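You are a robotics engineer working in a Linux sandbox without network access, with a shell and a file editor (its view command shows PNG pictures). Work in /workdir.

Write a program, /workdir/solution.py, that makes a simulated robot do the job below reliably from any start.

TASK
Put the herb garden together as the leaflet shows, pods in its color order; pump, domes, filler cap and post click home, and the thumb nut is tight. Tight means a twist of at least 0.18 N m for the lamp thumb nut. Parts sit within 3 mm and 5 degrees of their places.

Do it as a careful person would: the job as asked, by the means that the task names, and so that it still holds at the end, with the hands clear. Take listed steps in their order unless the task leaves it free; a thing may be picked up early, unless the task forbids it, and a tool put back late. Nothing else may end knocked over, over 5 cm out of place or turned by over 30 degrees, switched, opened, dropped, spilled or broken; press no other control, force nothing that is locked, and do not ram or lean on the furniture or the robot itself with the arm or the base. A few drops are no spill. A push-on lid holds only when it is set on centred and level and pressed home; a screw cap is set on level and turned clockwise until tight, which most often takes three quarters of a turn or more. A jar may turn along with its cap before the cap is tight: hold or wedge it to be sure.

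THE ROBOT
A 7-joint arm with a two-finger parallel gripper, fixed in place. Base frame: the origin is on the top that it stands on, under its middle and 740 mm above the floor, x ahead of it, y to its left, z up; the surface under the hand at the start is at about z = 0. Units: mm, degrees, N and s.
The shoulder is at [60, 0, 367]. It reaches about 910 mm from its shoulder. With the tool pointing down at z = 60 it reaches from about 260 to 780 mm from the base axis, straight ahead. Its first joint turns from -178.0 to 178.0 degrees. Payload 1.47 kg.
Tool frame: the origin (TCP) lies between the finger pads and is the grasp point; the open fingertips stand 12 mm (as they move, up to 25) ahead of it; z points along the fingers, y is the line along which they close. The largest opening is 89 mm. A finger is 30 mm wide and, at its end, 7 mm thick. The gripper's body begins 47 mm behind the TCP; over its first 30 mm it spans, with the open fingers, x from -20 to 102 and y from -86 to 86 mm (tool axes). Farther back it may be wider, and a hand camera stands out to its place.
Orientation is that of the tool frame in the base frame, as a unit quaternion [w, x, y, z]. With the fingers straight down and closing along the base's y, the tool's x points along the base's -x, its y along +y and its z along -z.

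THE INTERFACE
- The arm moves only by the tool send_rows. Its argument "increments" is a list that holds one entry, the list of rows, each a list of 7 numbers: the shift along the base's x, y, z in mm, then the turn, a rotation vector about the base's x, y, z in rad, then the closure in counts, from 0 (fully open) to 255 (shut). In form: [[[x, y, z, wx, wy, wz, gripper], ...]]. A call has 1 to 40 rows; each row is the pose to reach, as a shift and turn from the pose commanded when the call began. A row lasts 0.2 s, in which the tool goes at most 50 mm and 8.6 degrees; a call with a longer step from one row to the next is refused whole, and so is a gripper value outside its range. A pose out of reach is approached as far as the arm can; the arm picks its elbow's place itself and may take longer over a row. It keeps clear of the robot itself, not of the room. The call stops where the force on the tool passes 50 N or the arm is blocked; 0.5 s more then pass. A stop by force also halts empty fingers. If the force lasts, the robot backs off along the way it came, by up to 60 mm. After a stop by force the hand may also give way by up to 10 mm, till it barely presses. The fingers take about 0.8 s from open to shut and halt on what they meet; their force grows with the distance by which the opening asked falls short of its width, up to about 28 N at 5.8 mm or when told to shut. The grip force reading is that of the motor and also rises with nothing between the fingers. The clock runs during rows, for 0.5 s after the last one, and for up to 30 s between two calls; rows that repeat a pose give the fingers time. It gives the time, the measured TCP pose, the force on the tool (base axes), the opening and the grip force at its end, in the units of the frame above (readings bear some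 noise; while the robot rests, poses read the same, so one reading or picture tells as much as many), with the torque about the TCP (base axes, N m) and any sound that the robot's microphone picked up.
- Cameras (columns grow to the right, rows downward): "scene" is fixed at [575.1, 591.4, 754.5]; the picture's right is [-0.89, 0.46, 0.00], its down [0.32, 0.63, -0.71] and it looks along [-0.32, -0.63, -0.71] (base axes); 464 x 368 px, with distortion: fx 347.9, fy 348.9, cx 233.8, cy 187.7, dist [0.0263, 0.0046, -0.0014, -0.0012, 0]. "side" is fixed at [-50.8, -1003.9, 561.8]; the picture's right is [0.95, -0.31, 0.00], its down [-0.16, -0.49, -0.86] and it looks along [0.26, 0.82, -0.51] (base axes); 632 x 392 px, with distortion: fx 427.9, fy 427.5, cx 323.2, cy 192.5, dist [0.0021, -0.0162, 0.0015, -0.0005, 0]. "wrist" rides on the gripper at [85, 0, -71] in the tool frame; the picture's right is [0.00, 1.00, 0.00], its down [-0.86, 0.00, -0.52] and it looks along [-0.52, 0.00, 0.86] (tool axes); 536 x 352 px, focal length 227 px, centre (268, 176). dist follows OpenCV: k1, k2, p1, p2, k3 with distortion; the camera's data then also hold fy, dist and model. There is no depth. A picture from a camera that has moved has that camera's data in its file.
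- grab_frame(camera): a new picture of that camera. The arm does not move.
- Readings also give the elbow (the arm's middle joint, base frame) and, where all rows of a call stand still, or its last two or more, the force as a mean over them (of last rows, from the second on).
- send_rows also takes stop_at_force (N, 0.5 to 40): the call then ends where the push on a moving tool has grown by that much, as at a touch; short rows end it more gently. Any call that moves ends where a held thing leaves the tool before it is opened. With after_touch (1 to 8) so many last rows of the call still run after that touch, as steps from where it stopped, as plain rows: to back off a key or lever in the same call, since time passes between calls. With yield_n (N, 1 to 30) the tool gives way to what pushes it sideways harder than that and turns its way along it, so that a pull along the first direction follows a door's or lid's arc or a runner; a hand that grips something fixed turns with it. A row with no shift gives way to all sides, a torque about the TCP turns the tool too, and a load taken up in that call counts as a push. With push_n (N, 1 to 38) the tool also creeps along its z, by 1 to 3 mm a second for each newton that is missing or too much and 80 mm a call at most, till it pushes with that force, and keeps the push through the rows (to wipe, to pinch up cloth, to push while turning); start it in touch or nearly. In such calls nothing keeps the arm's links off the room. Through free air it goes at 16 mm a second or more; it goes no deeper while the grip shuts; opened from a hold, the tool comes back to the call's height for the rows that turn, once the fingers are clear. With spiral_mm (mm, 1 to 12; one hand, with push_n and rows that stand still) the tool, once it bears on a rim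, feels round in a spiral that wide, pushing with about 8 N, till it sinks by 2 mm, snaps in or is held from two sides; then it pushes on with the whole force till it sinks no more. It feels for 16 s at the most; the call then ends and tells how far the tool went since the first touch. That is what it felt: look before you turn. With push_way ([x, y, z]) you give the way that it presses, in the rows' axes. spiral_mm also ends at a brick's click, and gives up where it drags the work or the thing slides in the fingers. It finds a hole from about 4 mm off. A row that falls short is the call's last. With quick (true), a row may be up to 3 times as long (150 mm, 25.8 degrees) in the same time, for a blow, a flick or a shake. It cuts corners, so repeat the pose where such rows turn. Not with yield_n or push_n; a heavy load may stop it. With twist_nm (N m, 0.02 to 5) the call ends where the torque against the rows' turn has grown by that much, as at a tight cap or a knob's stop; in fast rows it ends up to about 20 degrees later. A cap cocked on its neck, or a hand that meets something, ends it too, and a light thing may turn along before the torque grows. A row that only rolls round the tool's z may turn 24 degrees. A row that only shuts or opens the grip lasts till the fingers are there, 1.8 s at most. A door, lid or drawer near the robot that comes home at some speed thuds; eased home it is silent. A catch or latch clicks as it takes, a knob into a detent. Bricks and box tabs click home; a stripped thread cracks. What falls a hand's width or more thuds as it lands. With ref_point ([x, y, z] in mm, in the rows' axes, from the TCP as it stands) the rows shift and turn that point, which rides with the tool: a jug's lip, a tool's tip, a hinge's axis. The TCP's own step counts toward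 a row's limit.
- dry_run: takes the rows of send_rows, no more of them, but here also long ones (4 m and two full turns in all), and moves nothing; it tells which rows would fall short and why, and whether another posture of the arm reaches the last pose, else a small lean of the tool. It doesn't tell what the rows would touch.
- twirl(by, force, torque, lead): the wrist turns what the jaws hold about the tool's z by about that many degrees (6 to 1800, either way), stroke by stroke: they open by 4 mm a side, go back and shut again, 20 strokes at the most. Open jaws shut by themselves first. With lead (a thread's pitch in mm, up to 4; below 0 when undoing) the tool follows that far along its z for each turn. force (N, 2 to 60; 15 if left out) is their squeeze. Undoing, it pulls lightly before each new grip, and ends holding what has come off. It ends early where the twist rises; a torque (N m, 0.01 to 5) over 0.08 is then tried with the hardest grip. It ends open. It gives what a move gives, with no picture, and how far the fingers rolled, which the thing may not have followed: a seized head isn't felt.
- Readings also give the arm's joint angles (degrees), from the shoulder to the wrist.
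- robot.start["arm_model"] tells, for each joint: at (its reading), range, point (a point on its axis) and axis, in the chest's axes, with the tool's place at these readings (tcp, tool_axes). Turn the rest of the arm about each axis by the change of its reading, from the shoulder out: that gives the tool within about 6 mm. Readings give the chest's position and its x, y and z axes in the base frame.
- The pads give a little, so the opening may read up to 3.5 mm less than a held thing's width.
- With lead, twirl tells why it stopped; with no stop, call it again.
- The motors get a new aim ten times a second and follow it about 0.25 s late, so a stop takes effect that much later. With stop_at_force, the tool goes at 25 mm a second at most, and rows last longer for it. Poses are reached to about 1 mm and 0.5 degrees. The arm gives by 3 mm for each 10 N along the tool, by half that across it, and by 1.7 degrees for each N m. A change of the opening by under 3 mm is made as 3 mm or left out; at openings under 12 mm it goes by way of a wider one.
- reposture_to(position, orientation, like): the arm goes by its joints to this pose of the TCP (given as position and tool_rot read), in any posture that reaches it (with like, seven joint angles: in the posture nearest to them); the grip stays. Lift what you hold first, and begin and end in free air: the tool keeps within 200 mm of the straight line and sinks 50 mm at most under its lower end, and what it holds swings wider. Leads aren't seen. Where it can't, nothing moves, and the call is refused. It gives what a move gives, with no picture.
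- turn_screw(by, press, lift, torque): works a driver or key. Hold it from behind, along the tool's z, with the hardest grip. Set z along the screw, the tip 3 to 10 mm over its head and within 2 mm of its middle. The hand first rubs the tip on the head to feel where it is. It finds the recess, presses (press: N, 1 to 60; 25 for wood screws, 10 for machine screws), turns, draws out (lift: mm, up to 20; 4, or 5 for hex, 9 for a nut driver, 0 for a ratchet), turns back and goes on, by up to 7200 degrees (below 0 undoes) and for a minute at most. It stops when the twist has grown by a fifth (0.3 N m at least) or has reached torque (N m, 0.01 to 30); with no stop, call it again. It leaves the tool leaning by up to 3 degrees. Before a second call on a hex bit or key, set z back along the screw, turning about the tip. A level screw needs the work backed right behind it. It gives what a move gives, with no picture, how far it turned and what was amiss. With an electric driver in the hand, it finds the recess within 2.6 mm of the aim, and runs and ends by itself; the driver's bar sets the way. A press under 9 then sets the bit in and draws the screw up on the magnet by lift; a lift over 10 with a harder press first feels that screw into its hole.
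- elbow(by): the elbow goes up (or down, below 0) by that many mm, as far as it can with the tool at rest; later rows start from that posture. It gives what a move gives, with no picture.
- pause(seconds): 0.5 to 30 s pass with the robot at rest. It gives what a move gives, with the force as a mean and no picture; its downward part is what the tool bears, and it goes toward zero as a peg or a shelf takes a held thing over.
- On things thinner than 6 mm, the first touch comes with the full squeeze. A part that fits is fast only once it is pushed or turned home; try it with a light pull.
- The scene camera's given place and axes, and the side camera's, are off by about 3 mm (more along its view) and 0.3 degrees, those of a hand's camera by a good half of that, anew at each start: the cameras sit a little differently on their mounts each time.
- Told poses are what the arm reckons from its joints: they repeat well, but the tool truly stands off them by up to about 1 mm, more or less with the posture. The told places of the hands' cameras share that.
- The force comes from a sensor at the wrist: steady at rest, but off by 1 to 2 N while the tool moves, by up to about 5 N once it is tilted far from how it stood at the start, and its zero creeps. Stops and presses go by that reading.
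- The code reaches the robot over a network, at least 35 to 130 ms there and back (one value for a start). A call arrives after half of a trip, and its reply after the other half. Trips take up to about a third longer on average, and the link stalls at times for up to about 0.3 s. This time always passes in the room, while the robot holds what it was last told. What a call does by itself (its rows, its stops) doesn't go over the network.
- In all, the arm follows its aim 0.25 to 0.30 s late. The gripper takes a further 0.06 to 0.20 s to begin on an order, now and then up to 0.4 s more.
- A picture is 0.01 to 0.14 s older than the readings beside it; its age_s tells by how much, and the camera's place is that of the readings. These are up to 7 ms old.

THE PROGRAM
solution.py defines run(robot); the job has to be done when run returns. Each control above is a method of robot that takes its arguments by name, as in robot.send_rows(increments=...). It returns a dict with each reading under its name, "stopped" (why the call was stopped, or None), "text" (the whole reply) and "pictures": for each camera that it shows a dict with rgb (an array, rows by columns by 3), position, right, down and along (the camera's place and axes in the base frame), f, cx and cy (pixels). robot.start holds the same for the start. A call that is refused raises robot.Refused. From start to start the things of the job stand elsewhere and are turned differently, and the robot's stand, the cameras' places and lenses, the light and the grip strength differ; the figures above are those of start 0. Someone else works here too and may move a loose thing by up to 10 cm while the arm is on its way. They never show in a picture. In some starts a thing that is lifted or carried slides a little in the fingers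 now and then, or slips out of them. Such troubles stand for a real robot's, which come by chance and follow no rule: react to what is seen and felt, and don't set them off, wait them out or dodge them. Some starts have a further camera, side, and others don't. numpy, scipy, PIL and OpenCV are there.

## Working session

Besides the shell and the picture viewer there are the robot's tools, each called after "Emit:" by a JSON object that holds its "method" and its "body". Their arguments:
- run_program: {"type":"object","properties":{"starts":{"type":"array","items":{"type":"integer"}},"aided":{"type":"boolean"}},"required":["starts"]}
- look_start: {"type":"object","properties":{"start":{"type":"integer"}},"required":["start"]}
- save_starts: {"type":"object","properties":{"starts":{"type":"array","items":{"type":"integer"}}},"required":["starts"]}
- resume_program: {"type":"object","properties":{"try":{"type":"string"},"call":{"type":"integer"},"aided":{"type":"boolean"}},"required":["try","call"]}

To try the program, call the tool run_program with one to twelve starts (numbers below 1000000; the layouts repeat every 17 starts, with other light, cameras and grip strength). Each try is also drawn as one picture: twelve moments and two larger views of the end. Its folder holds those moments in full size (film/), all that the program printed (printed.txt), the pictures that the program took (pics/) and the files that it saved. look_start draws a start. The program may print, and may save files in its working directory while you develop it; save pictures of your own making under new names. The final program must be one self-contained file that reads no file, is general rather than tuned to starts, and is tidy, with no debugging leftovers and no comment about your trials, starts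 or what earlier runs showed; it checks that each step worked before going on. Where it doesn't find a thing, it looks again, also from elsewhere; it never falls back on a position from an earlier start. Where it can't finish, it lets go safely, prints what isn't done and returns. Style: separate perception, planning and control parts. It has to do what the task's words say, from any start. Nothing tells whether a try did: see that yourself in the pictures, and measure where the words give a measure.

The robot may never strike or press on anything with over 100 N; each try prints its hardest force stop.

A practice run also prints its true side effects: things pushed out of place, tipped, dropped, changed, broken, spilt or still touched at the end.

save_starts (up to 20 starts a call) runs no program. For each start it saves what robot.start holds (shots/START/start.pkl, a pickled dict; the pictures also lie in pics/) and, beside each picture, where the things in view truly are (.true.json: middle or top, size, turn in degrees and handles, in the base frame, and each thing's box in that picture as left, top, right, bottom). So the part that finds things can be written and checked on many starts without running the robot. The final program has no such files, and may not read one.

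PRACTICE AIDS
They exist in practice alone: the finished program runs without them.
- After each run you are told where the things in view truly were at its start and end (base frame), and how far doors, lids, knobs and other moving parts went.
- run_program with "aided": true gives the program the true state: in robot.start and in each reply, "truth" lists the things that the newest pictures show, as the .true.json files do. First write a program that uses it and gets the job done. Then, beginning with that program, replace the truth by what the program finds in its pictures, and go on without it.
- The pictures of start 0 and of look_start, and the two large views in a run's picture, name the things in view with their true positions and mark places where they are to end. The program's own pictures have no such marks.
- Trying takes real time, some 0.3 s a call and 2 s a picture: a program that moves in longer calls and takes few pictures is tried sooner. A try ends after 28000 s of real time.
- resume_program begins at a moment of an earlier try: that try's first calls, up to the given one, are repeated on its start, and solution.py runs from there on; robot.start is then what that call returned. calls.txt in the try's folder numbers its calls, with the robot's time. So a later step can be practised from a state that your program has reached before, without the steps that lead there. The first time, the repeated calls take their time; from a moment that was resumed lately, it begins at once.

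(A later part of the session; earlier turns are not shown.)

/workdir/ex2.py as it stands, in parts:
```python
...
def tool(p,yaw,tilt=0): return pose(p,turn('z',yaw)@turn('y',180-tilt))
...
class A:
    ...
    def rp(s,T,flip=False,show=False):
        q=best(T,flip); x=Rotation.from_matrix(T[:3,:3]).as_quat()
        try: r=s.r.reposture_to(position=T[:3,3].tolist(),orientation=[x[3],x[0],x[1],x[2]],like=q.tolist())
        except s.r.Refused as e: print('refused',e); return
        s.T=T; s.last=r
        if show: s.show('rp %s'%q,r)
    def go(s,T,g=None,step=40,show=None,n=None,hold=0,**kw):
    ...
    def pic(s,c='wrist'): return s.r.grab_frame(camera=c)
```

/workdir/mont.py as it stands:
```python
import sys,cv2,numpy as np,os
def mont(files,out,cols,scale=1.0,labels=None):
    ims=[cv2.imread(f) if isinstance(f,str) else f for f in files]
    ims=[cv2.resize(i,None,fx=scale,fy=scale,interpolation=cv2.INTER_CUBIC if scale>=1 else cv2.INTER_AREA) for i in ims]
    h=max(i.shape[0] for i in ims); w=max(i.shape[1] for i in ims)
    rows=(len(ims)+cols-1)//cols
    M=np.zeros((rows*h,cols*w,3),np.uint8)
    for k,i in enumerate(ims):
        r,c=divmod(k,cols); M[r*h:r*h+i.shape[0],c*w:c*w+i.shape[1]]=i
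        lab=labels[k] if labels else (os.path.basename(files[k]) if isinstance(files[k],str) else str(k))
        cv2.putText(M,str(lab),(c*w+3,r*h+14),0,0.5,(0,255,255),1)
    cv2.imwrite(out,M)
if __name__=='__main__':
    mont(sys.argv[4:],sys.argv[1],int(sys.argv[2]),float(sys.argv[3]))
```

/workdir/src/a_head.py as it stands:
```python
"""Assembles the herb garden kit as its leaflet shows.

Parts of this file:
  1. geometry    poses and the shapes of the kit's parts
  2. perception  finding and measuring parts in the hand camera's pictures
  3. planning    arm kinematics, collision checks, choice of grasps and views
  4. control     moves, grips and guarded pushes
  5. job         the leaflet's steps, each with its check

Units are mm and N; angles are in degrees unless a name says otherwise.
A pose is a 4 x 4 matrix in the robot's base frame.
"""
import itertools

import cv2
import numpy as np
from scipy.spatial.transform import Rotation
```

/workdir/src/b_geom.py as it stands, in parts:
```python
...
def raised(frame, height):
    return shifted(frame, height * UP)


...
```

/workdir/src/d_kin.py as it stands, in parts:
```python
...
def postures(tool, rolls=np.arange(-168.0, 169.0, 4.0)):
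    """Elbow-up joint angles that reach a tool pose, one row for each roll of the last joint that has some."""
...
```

Emit:
{"method": "run_program", "body": {"starts": [0]}}

```text
start 0: the program ran to its end; ended at 41 s after 24 calls; force stops 0; side effects: none; picture: runs/006_start0/film.png
truly, at the start (base frame, mm): herb garden tank middle [250.0, -92.0, 44.0], turned -84.0 degrees; planting deck middle [315.0, 165.0, 18.0], turned 0.0 degrees; grow basket middle [-5.0, -373.0, 29.0], turned -31.0 degrees; basil seed pod middle [396.0, -467.0, 32.0], turned 131.0 degrees; grow basket middle [165.0, -299.0, 29.0], turned -177.0 degrees; chive seed pod middle [558.0, -347.0, 32.0], turned -111.0 degrees; grow basket middle [129.0, -492.0, 29.0], turned -76.0 degrees; dill seed pod middle [62.0, -473.0, 32.0], turned 69.0 degrees; grow basket middle [222.0, -417.0, 29.0], turned 53.0 degrees; thyme seed pod middle [137.0, -605.0, 32.0], turned 112.0 degrees; water gauge middle [397.0, -383.0, 57.0], turned -94.0 degrees; grow lamp middle [438.0, -95.0, 12.0], turned -95.0 degrees; water pump middle [101.0, -229.0, 20.0], turned -152.0 degrees; grow dome middle [203.0, 290.0, 19.0], turned -69.0 degrees; grow dome middle [314.0, 334.0, 19.0], turned -168.0 degrees; grow dome middle [435.0, 313.0, 19.0], turned 102.0 degrees
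truly, at the end (base frame, mm): herb garden tank middle [250.0, -92.0, 44.0], turned -84.0 degrees; planting deck middle [315.0, 165.0, 18.0], turned 0.0 degrees; grow basket middle [-5.0, -373.0, 29.0], turned -31.0 degrees; basil seed pod middle [396.0, -467.0, 32.0], turned 131.0 degrees; grow basket middle [165.0, -299.0, 29.0], turned -177.0 degrees; chive seed pod middle [558.0, -347.0, 32.0], turned -111.0 degrees; grow basket middle [129.0, -492.0, 29.0], turned -76.0 degrees; dill seed pod middle [62.0, -473.0, 32.0], turned 69.0 degrees; grow basket middle [222.0, -417.0, 29.0], turned 53.0 degrees; thyme seed pod middle [137.0, -605.0, 32.0], turned 112.0 degrees; water gauge middle [397.0, -383.0, 57.0], turned -94.0 degrees; grow lamp middle [438.0, -95.0, 12.0], turned -95.0 degrees; water pump middle [101.0, -229.0, 20.0], turned -152.0 degrees; grow dome middle [203.0, 290.0, 19.0], turned -69.0 degrees; grow dome middle [314.0, 334.0, 19.0], turned -168.0 degrees; grow dome middle [435.0, 313.0, 19.0], turned 102.0 degrees
force: 0.1 | q: [54.4, -91.5, -81.5, 178.1, -81.6, 92.1, 52.4]
in [188.  10. 140.] time: 17.6 | position: [231.1, 14.0, 145.1] | force: [0.1, -0.4, -0.1] | torque: [0.06, 0.02, -0.01] | width: 19.6 | f_force: 0.2 | q: [49.1, -102.4, -83.3, 181.2, -83.0, 102.3, 50.3] | out of reach, approached as far as the arm can: row 1 (row 1: joint 4 at its end (1 is at the shoulder); short by 13.0 mm and 0.0 degrees)
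up [188.  10. 240.] time: 18.9 | position: [231.1, 14.5, 245.2] | force: [0.5, 0.4, -0.5] | torque: [-0.05, 0.07, -0.01] | width: 19.6 | f_force: 0.0 | q: [63.1, -98.2, -48.2, 171.0, -49.6, 104.3, 56.0]
up [250.  10. 300.] time: 20.2 | position: [292.8, 13.9, 305.2] | force: [0.2, 0.2, -0.4] | torque: [-0.03, 0.02, 0.0] | width: 19.6 | f_force: 0.0 | q: [76.0, -84.8, -47.2, 154.2, -48.2, 102.5, 57.0]
rp [-49.9  -4.8   8.1 113.4   0.7  71.3  48. ] time: 23.5 | position: [399.8, -300.1, 380.3] | force: [0.1, 0.1, -0.6] | torque: [-0.01, 0.02, 0.0] | width: 19.6 | f_force: 0.0 | q: [-45.9, -4.8, 4.3, 113.5, 0.4, 71.2, 48.4]
rp [   8.7  -28.3  -24.5  140.7  167.5  -65.9 -128. ] time: 28.4 | position: [230.0, -90.0, 330.3] | force: [0.4, 0.0, -0.2] | torque: [-0.01, 0.04, 0.0] | width: 19.6 | f_force: 0.1 | q: [12.1, -29.0, -26.4, 140.8, 166.2, -66.4, -125.9]
rp [ 49.9  -4.8  -8.1 113.4  -0.7  71.3 -48. ] time: 32.8 | position: [400.0, 299.8, 380.4] | force: [-0.2, 0.3, -0.5] | torque: [-0.04, -0.01, 0.0] | width: 19.6 | f_force: 0.0 | q: [44.2, -4.9, -2.6, 113.6, -0.3, 71.1, -48.3]
rp [ 21.3  -5.   19.4 113.4   1.8  71.3 100. ] time: 36.5 | position: [399.9, 300.0, 380.1] | force: [0.0, -0.1, 0.0] | torque: [0.0, 0.0, 0.0] | width: 19.6 | f_force: 0.0 | q: [26.6, -4.9, 14.3, 113.5, 1.2, 71.2, 100.5]
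rp [ -2.4 -35.8   1.6 146.7   4.6  93.9   8. ] time: 39.2 | position: [244.8, 15.5, 329.9] | force: [1.2, 0.4, 0.1] | torque: [-0.04, 0.15, 0.05] | width: 19.6 | f_force: 0.0 | q: [-2.4, -35.8, 1.4, 146.8, 4.6, 93.9, 7.9]
down [188.  10. 140.] time: 41.0 | position: [188.0, 9.5, 139.7] | force: [0.7, -0.3, -0.1] | torque: [0.05, 0.1, -0.01] | width: 19.6 | f_force: 0.0 | q: [-2.4, -24.3, 1.3, 174.9, 5.3, 54.5, 4.6]
{'stopped': None, 'text': "would fall short: row 1 (row 1: the arm would meet the robot's body; short by 43.0 mm and 0.0 degrees; no clear posture reaches the last pose from here)", 'would fall short': "row 1 (row 1: the arm would meet the robot's body; short by 43.0 mm and 0.0 degrees; no clear posture reaches the last pose from here)", 'pictures': {}}
```

```bash
cd /workdir; cut -c1-420 runs/006_start0/printed.txt | sed 's/| force.*f_force: [0-9.]* //'; python3 mont.py v/a.png 4 1 $(ls runs/006_start0/pics/*scene.png | tail -4)
```

```text
refused it found no way there; nothing moved
in [199. -97. 330.] time: 5.3 | position: [198.7, -96.5, 329.5] | q: [-9.9, -72.3, -16.0, 162.1, -15.5, 89.2, 69.1]
down [199. -97. 130.] time: 7.5 | position: [200.9, -97.2, 142.2] | q: [10.8, -115.4, -89.7, 180.9, -88.9, 115.7, 95.8] | out of reach, approached as far as the arm can: row 6 (row 6: joint 2, 4 at its end (1 is at the shoulder); short by 12.0 mm and 0.0 degrees)
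up [199. -97. 330.] time: 9.5 | position: [200.1, -97.3, 342.6] | q: [35.3, -90.3, -32.7, 155.6, -35.1, 111.0, 105.4]
refused it found no way there; nothing moved
down [199. -97. 130.] time: 11.4 | position: [200.7, -97.5, 142.3] | q: [10.1, -105.9, -85.9, 181.0, -85.3, 106.0, 95.2]
up [199. -97. 330.] time: 13.4 | position: [200.0, -97.1, 342.4] | q: [32.6, -88.7, -32.3, 155.9, -34.3, 109.3, 103.2]
refused it found no way there; nothing moved
down [245.  16. 130.] time: 16.7 | position: [245.7, 15.1, 141.7] | q: [54.4, -91.5, -81.5, 178.1, -81.6, 92.1, 52.4]
in [188.  10. 140.] time: 17.6 | position: [231.1, 14.0, 145.1] | q: [49.1, -102.4, -83.3, 181.2, -83.0, 102.3, 50.3] | out of reach, approached as far as the arm can: row 1 (row 1: joint 4 at its end (1 is at the shoulder); short by 13.0 mm and 0.0 degrees)
up [188.  10. 240.] time: 18.9 | position: [231.1, 14.5, 245.2] | q: [63.1, -98.2, -48.2, 171.0, -49.6, 104.3, 56.0]
up [250.  10. 300.] time: 20.2 | position: [292.8, 13.9, 305.2] | q: [76.0, -84.8, -47.2, 154.2, -48.2, 102.5, 57.0]
rp [-49.9  -4.8   8.1 113.4   0.7  71.3  48. ] time: 23.5 | position: [399.8, -300.1, 380.3] | q: [-45.9, -4.8, 4.3, 113.5, 0.4, 71.2, 48.4]
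rp [   8.7  -28.3  -24.5  140.7  167.5  -65.9 -128. ] time: 28.4 | position: [230.0, -90.0, 330.3] | q: [12.1, -29.0, -26.4, 140.8, 166.2, -66.4, -125.9]
rp [ 49.9  -4.8  -8.1 113.4  -0.7  71.3 -48. ] time: 32.8 | position: [400.0, 299.8, 380.4] | q: [44.2, -4.9, -2.6, 113.6, -0.3, 71.1, -48.3]
rp [ 21.3  -5.   19.4 113.4   1.8  71.3 100. ] time: 36.5 | position: [399.9, 300.0, 380.1] | q: [26.6, -4.9, 14.3, 113.5, 1.2, 71.2, 100.5]
rp [ -2.4 -35.8   1.6 146.7   4.6  93.9   8. ] time: 39.2 | position: [244.8, 15.5, 329.9] | q: [-2.4, -35.8, 1.4, 146.8, 4.6, 93.9, 7.9]
down [188.  10. 140.] time: 41.0 | position: [188.0, 9.5, 139.7] | q: [-2.4, -24.3, 1.3, 174.9, 5.3, 54.5, 4.6]
{'stopped': None, 'text': "would fall short: row 1 (row 1: the arm would meet the robot's body; short by 43.0 mm and 0.0 degrees; no clear posture reaches the last pose from here)", 'would fall short': "row 1 (row 1: the arm would meet the robot's body; short by 43.0 mm and 0.0 degrees; no clear posture reaches the last pose from here)", 'pictures': {}}
```

View /workdir/v/a.png

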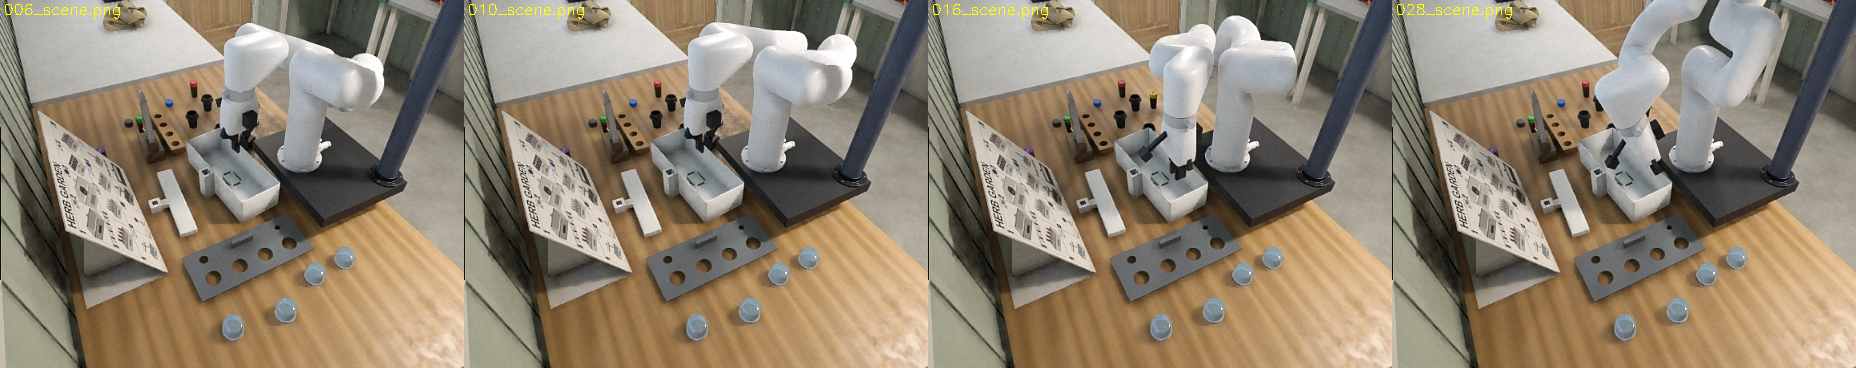

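```bash
cd /workdir
cat > solution.py <<'E'
exec(open('/workdir/ex2.py').read())
import json
def run(robot):
    a=A(robot)
    a.go(raised(a.T,400-a.T[2,3]))
    truth={}
    for az in (-100,-72,-46,-22,2,30,60,92):
        c=np.array([60+440*np.cos(np.radians(az)),440*np.sin(np.radians(az)),450])
        T=tool([0,0,0],az+90,-21); T[:3,3]=c-T[:3,:3]@[85,0,-71]
        if az==-100:
            a0=np.degrees(np.arctan2(a.T[1,3],a.T[0,3]-60)); m=(a0+az)/2
            a.rp(tool([60+420*np.cos(np.radians(m)),420*np.sin(np.radians(m)),400],m+60))
        a.rp(T); r=a.pic()
        for t in r['truth']: truth[t['name']+str(t['centre'])]=t
    json.dump(list(truth.values()),open('truth.json','w'))
E
```

```text
(no output)
```

Emit:
{"method": "run_program", "body": {"starts": [17,18,19,20,21,22], "aided": true}}

```text
start 17: the program ran to its end; ended at 19 s after 18 calls; force stops 0; side effects: none; picture: runs/007_start17/film.png
truly, at the start (base frame, mm): herb garden tank middle [250.0, -92.0, 44.0], turned -84.0 degrees; planting deck middle [315.0, 165.0, 18.0], turned 0.0 degrees; grow basket middle [-5.0, -373.0, 29.0], turned -31.0 degrees; basil seed pod middle [396.0, -467.0, 32.0], turned 131.0 degrees; grow basket middle [165.0, -299.0, 29.0], turned -177.0 degrees; chive seed pod middle [558.0, -347.0, 32.0], turned -111.0 degrees; grow basket middle [129.0, -492.0, 29.0], turned -76.0 degrees; dill seed pod middle [62.0, -473.0, 32.0], turned 69.0 degrees; grow basket middle [222.0, -417.0, 29.0], turned 53.0 degrees; thyme seed pod middle [137.0, -605.0, 32.0], turned 112.0 degrees; water gauge middle [397.0, -383.0, 57.0], turned -94.0 degrees; grow lamp middle [438.0, -95.0, 12.0], turned -95.0 degrees; water pump middle [101.0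, -229.0, 20.0], turned -152.0 degrees; grow dome middle [203.0, 290.0, 19.0], turned -69.0 degrees; grow dome middle [314.0, 334.0, 19.0], turned -168.0 degrees; grow dome middle [435.0, 313.0, 19.0], turned 102.0 degrees
truly, at the end (base frame, mm): herb garden tank middle [250.0, -92.0, 44.0], turned -84.0 degrees; planting deck middle [315.0, 165.0, 18.0], turned 0.0 degrees; grow basket middle [-5.0, -373.0, 29.0], turned -31.0 degrees; basil seed pod middle [396.0, -467.0, 32.0], turned 131.0 degrees; grow basket middle [165.0, -299.0, 29.0], turned -177.0 degrees; chive seed pod middle [558.0, -347.0, 32.0], turned -111.0 degrees; grow basket middle [129.0, -492.0, 29.0], turned -76.0 degrees; dill seed pod middle [62.0, -473.0, 32.0], turned 69.0 degrees; grow basket middle [222.0, -417.0, 29.0], turned 53.0 degrees; thyme seed pod middle [137.0, -605.0, 32.0], turned 112.0 degrees; water gauge middle [397.0, -383.0, 57.0], turned -94.0 degrees; grow lamp middle [438.0, -95.0, 12.0], turned -95.0 degrees; water pump middle [101.0, -229.0, 20.0], turned -152.0 degrees; grow dome middle [203.0, 290.0, 19.0], turned -69.0 degrees; grow dome middle [314.0, 334.0, 19.0], turned -168.0 degrees; grow dome middle [435.0, 313.0, 19.0], turned 102.0 degrees

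start 18: the program ran to its end; ended at 19 s after 18 calls; force stops 0; side effects: none; picture: runs/007_start18/film.png
truly, at the start (base frame, mm): herb garden tank middle [413.0, -7.0, 44.0], turned -44.0 degrees; planting deck middle [256.0, 214.0, 18.0], turned 50.0 degrees; grow basket middle [494.0, -366.0, 29.0], turned -99.0 degrees; basil seed pod middle [853.0, -187.0, 32.0], turned 165.0 degrees; grow basket middle [282.0, -138.0, 29.0], turned -11.0 degrees; chive seed pod middle [422.0, -195.0, 32.0], turned 116.0 degrees; grow basket middle [605.0, -246.0, 29.0], turned -54.0 degrees; dill seed pod middle [805.0, -253.0, 32.0], turned -149.0 degrees; grow basket middle [750.0, -436.0, 29.0], turned 48.0 degrees; thyme seed pod middle [779.0, 3.0, 32.0], turned -132.0 degrees; water gauge middle [721.0, -157.0, 57.0], turned -50.0 degrees; grow lamp middle [535.0, 97.0, 12.0], turned -45.0 degrees; water pump middle [641.0, -388.0, 20.0], turned 134.0 degrees; grow dome middle [103.0, 401.0, 19.0], turned 59.0 degrees; grow dome middle [93.0, 258.0, 19.0], turned 173.0 degrees; grow dome middle [153.0, 320.0, 19.0], turned -41.0 degrees
truly, at the end (base frame, mm): herb garden tank middle [413.0, -7.0, 44.0], turned -44.0 degrees; planting deck middle [256.0, 214.0, 18.0], turned 50.0 degrees; grow basket middle [494.0, -366.0, 29.0], turned -99.0 degrees; basil seed pod middle [853.0, -187.0, 32.0], turned 165.0 degrees; grow basket middle [282.0, -138.0, 29.0], turned -11.0 degrees; chive seed pod middle [422.0, -195.0, 32.0], turned 116.0 degrees; grow basket middle [605.0, -246.0, 29.0], turned -54.0 degrees; dill seed pod middle [805.0, -253.0, 32.0], turned -149.0 degrees; grow basket middle [750.0, -436.0, 29.0], turned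 48.0 degrees; thyme seed pod middle [779.0, 3.0, 32.0], turned -132.0 degrees; water gauge middle [721.0, -157.0, 57.0], turned -50.0 degrees; grow lamp middle [535.0, 97.0, 12.0], turned -45.0 degrees; water pump middle [641.0, -388.0, 20.0], turned 134.0 degrees; grow dome middle [103.0, 401.0, 19.0], turned 59.0 degrees; grow dome middle [93.0, 258.0, 19.0], turned 173.0 degrees; grow dome middle [153.0, 320.0, 19.0], turned -41.0 degrees

start 19: the program ran to its end; ended at 19 s after 18 calls; force stops 0; side effects: none; picture: runs/007_start19/film.png
truly, at the start (base frame, mm): herb garden tank middle [281.0, -306.0, 44.0], turned -82.0 degrees; planting deck middle [311.0, -39.0, 18.0], turned -7.0 degrees; grow basket middle [202.0, -528.0, 29.0], turned -91.0 degrees; basil seed pod middle [180.0, -681.0, 32.0], turned 87.0 degrees; grow basket middle [-2.0, -498.0, 29.0], turned -29.0 degrees; chive seed pod middle [103.0, -359.0, 32.0], turned 18.0 degrees; grow basket middle [113.0, -608.0, 29.0], turned 131.0 degrees; dill seed pod middle [444.0, -657.0, 32.0], turned 105.0 degrees; grow basket middle [215.0, -608.0, 29.0], turned 4.0 degrees; thyme seed pod middle [500.0, -628.0, 32.0], turned -170.0 degrees; water gauge middle [424.0, -583.0, 57.0], turned -97.0 degrees; grow lamp middle [446.0, -310.0, 12.0], turned -90.0 degrees; water pump middle [254.0, -782.0, 20.0], turned 100.0 degrees; grow dome middle [346.0, 228.0, 19.0], turned 1.0 degrees; grow dome middle [222.0, 102.0, 19.0], turned -114.0 degrees; grow dome middle [349.0, 119.0, 19.0], turned -117.0 degrees
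truly, at the end (base frame, mm): herb garden tank middle [281.0, -306.0, 44.0], turned -82.0 degrees; planting deck middle [311.0, -39.0, 18.0], turned -7.0 degrees; grow basket middle [202.0, -528.0, 29.0], turned -91.0 degrees; basil seed pod middle [180.0, -681.0, 32.0], turned 87.0 degrees; grow basket middle [-2.0, -498.0, 29.0], turned -29.0 degrees; chive seed pod middle [103.0, -359.0, 32.0], turned 18.0 degrees; grow basket middle [113.0, -608.0, 29.0], turned 131.0 degrees; dill seed pod middle [444.0, -657.0, 32.0], turned 105.0 degrees; grow basket middle [215.0, -608.0, 29.0], turned 4.0 degrees; thyme seed pod middle [500.0, -628.0, 32.0], turned -170.0 degrees; water gauge middle [424.0, -583.0, 57.0], turned -97.0 degrees; grow lamp middle [446.0, -310.0, 12.0], turned -90.0 degrees; water pump middle [254.0, -782.0, 20.0], turned 100.0 degrees; grow dome middle [346.0, 228.0, 19.0], turned 1.0 degrees; grow dome middle [222.0, 102.0, 19.0], turned -114.0 degrees; grow dome middle [349.0, 119.0, 19.0], turned -117.0 degrees

start 20: the program ran to its end; ended at 17 s after 18 calls; force stops 0; side effects: none; picture: runs/007_start20/film.png
truly, at the start (base frame, mm): herb garden tank middle [332.0, 56.0, 44.0], turned -37.0 degrees; planting deck middle [188.0, 275.0, 18.0], turned 45.0 degrees; grow basket middle [581.0, -232.0, 29.0], turned 34.0 degrees; basil seed pod middle [698.0, -325.0, 32.0], turned -178.0 degrees; grow basket middle [696.0, 4.0, 29.0], turned 169.0 degrees; chive seed pod middle [402.0, -298.0, 32.0], turned 78.0 degrees; grow basket middle [261.0, -330.0, 29.0], turned 53.0 degrees; dill seed pod middle [467.0, -267.0, 32.0], turned 151.0 degrees; grow basket middle [753.0, -158.0, 29.0], turned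 14.0 degrees; thyme seed pod middle [801.0, -13.0, 32.0], turned 168.0 degrees; water gauge middle [644.0, -64.0, 57.0], turned -42.0 degrees; grow lamp middle [464.0, 167.0, 12.0], turned -45.0 degrees; water pump middle [552.0, -450.0, 20.0], turned -135.0 degrees; grow dome middle [-20.0, 339.0, 19.0], turned 173.0 degrees; grow dome middle [115.0, 505.0, 19.0], turned 85.0 degrees; grow dome middle [65.0, 378.0, 19.0], turned 180.0 degrees
truly, at the end (base frame, mm): herb garden tank middle [332.0, 56.0, 44.0], turned -37.0 degrees; planting deck middle [188.0, 275.0, 18.0], turned 45.0 degrees; grow basket middle [581.0, -232.0, 29.0], turned 34.0 degrees; basil seed pod middle [698.0, -325.0, 32.0], turned -178.0 degrees; grow basket middle [696.0, 4.0, 29.0], turned 169.0 degrees; chive seed pod middle [402.0, -298.0, 32.0], turned 78.0 degrees; grow basket middle [261.0, -330.0, 29.0], turned 53.0 degrees; dill seed pod middle [467.0, -267.0, 32.0], turned 151.0 degrees; grow basket middle [753.0, -158.0, 29.0], turned 14.0 degrees; thyme seed pod middle [801.0, -13.0, 32.0], turned 168.0 degrees; water gauge middle [644.0, -64.0, 57.0], turned -42.0 degrees; grow lamp middle [464.0, 167.0, 12.0], turned -45.0 degrees; water pump middle [552.0, -450.0, 20.0], turned -135.0 degrees; grow dome middle [-20.0, 339.0, 19.0], turned 173.0 degrees; grow dome middle [115.0, 505.0, 19.0], turned 85.0 degrees; grow dome middle [65.0, 378.0, 19.0], turned 180.0 degrees

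start 21: the program ran to its end; ended at 18 s after 18 calls; force stops 0; side effects: none; picture: runs/007_start21/film.png
truly, at the start (base frame, mm): herb garden tank middle [281.0, -114.0, 44.0], turned -88.0 degrees; planting deck middle [294.0, 159.0, 18.0], turned 3.0 degrees; grow basket middle [214.0, -333.0, 29.0], turned 58.0 degrees; basil seed pod middle [449.0, -270.0, 32.0], turned 34.0 degrees; grow basket middle [28.0, -324.0, 29.0], turned 169.0 degrees; chive seed pod middle [177.0, -511.0, 32.0], turned 105.0 degrees; grow basket middle [224.0, -437.0, 29.0], turned -83.0 degrees; dill seed pod middle [98.0, -556.0, 32.0], turned -90.0 degrees; grow basket middle [352.0, -660.0, 29.0], turned 106.0 degrees; thyme seed pod middle [90.0, -168.0, 32.0], turned 133.0 degrees; water gauge middle [406.0, -418.0, 57.0], turned -94.0 degrees; grow lamp middle [443.0, -98.0, 12.0], turned -90.0 degrees; water pump middle [495.0, -582.0, 20.0], turned 138.0 degrees; grow dome middle [559.0, 229.0, 19.0], turned -129.0 degrees; grow dome middle [354.0, 302.0, 19.0], turned 93.0 degrees; filler cap middle [110.0, -245.0, 12.0], turned 165.0 degrees
truly, at the end (base frame, mm): herb garden tank middle [281.0, -114.0, 44.0], turned -88.0 degrees; planting deck middle [294.0, 159.0, 18.0], turned 3.0 degrees; grow basket middle [214.0, -333.0, 29.0], turned 58.0 degrees; basil seed pod middle [449.0, -270.0, 32.0], turned 34.0 degrees; grow basket middle [28.0, -324.0, 29.0], turned 169.0 degrees; chive seed pod middle [177.0, -511.0, 32.0], turned 105.0 degrees; grow basket middle [224.0, -437.0, 29.0], turned -83.0 degrees; dill seed pod middle [98.0, -556.0, 32.0], turned -90.0 degrees; grow basket middle [352.0, -660.0, 29.0], turned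 106.0 degrees; thyme seed pod middle [90.0, -168.0, 32.0], turned 133.0 degrees; water gauge middle [406.0, -418.0, 57.0], turned -94.0 degrees; grow lamp middle [443.0, -98.0, 12.0], turned -90.0 degrees; water pump middle [495.0, -582.0, 20.0], turned 138.0 degrees; grow dome middle [67.0, 291.0, 19.0], turned -62.0 degrees; grow dome middle [167.0, 319.0, 19.0], turned 6.0 degrees; grow dome middle [559.0, 229.0, 19.0], turned -129.0 degrees

start 22: the program ran to its end; ended at 23 s after 18 calls; force stops 0; side effects: none; picture: runs/007_start22/film.png
truly, at the start (base frame, mm): herb garden tank middle [390.0, -10.0, 44.0], turned -53.0 degrees; planting deck middle [247.0, 198.0, 18.0], turned 45.0 degrees; grow basket middle [577.0, -480.0, 29.0], turned -89.0 degrees; basil seed pod middle [688.0, -387.0, 32.0], turned -153.0 degrees; grow basket middle [544.0, -322.0, 29.0], turned 144.0 degrees; chive seed pod middle [848.0, -75.0, 32.0], turned 7.0 degrees; grow basket middle [481.0, -377.0, 29.0], turned 79.0 degrees; dill seed pod middle [579.0, -238.0, 32.0], turned 128.0 degrees; grow basket middle [825.0, -186.0, 29.0], turned 96.0 degrees; thyme seed pod middle [387.0, -247.0, 32.0], turned 11.0 degrees; water gauge middle [727.0, -146.0, 57.0], turned -59.0 degrees; grow lamp middle [536.0, 89.0, 12.0], turned -45.0 degrees; water pump middle [284.0, -172.0, 20.0], turned 100.0 degrees; grow dome middle [80.0, 248.0, 19.0], turned -67.0 degrees; grow dome middle [86.0, 367.0, 19.0], turned 81.0 degrees; grow dome middle [169.0, 306.0, 19.0], turned -56.0 degrees
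truly, at the end (base frame, mm): herb garden tank middle [390.0, -10.0, 44.0], turned -53.0 degrees; planting deck middle [247.0, 198.0, 18.0], turned 45.0 degrees; grow basket middle [577.0, -480.0, 29.0], turned -89.0 degrees; basil seed pod middle [688.0, -387.0, 32.0], turned -153.0 degrees; grow basket middle [544.0, -322.0, 29.0], turned 144.0 degrees; chive seed pod middle [848.0, -75.0, 32.0], turned 7.0 degrees; grow basket middle [481.0, -377.0, 29.0], turned 79.0 degrees; dill seed pod middle [579.0, -238.0, 32.0], turned 128.0 degrees; grow basket middle [825.0, -186.0, 29.0], turned 96.0 degrees; thyme seed pod middle [387.0, -247.0, 32.0], turned 11.0 degrees; water gauge middle [727.0, -146.0, 57.0], turned -59.0 degrees; grow lamp middle [536.0, 89.0, 12.0], turned -45.0 degrees; water pump middle [284.0, -172.0, 20.0], turned 100.0 degrees; grow dome middle [80.0, 248.0, 19.0], turned -67.0 degrees; grow dome middle [86.0, 367.0, 19.0], turned 81.0 degrees; grow dome middle [169.0, 306.0, 19.0], turned -56.0 degrees
```

```bash
cd /workdir; ls runs runs/007*; python3 mont.py v/a.png 4 0.9 $(ls runs/008*/pics/*wrist.png | tail -8) $(ls runs/011*/pics/*wrist.png | tail -8)
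```

```text
runs:
002_start0
003_start0
004_start0
005_start0
006_start0
007_start17
007_start18
007_start19
007_start20
007_start21
007_start22

runs/007_start17:
calls.txt
film
film.png
pics
printed.txt
solution.py
truth.json

runs/007_start18:
calls.txt
film
film.png
pics
printed.txt
solution.py
truth.json

runs/007_start19:
calls.txt
film
film.png
pics
printed.txt
solution.py
truth.json

runs/007_start20:
calls.txt
film
film.png
pics
printed.txt
solution.py
truth.json

runs/007_start21:
calls.txt
film
film.png
pics
printed.txt
solution.py
truth.json

runs/007_start22:
calls.txt
film
film.png
pics
printed.txt
solution.py
truth.jsonls: cannot access 'runs/008*/pics/*wrist.png': No such file or directory
ls: cannot access 'runs/011*/pics/*wrist.png': No such file or directory
Traceback (most recent call last):
  File "/workdir/mont.py", line 14, in <module>
    mont(sys.argv[4:],sys.argv[1],int(sys.argv[2]),float(sys.argv[3]))
    ~~~~^^^^^^^^^^^^^^^^^^^^^^^^^^^^^^^^^^^^^^^^^^^^^^^^^^^^^^^^^^^^^^
  File "/workdir/mont.py", line 5, in mont
    h=max(i.shape[0] for i in ims); w=max(i.shape[1] for i in ims)
ValueError: max() iterable argument is empty
```

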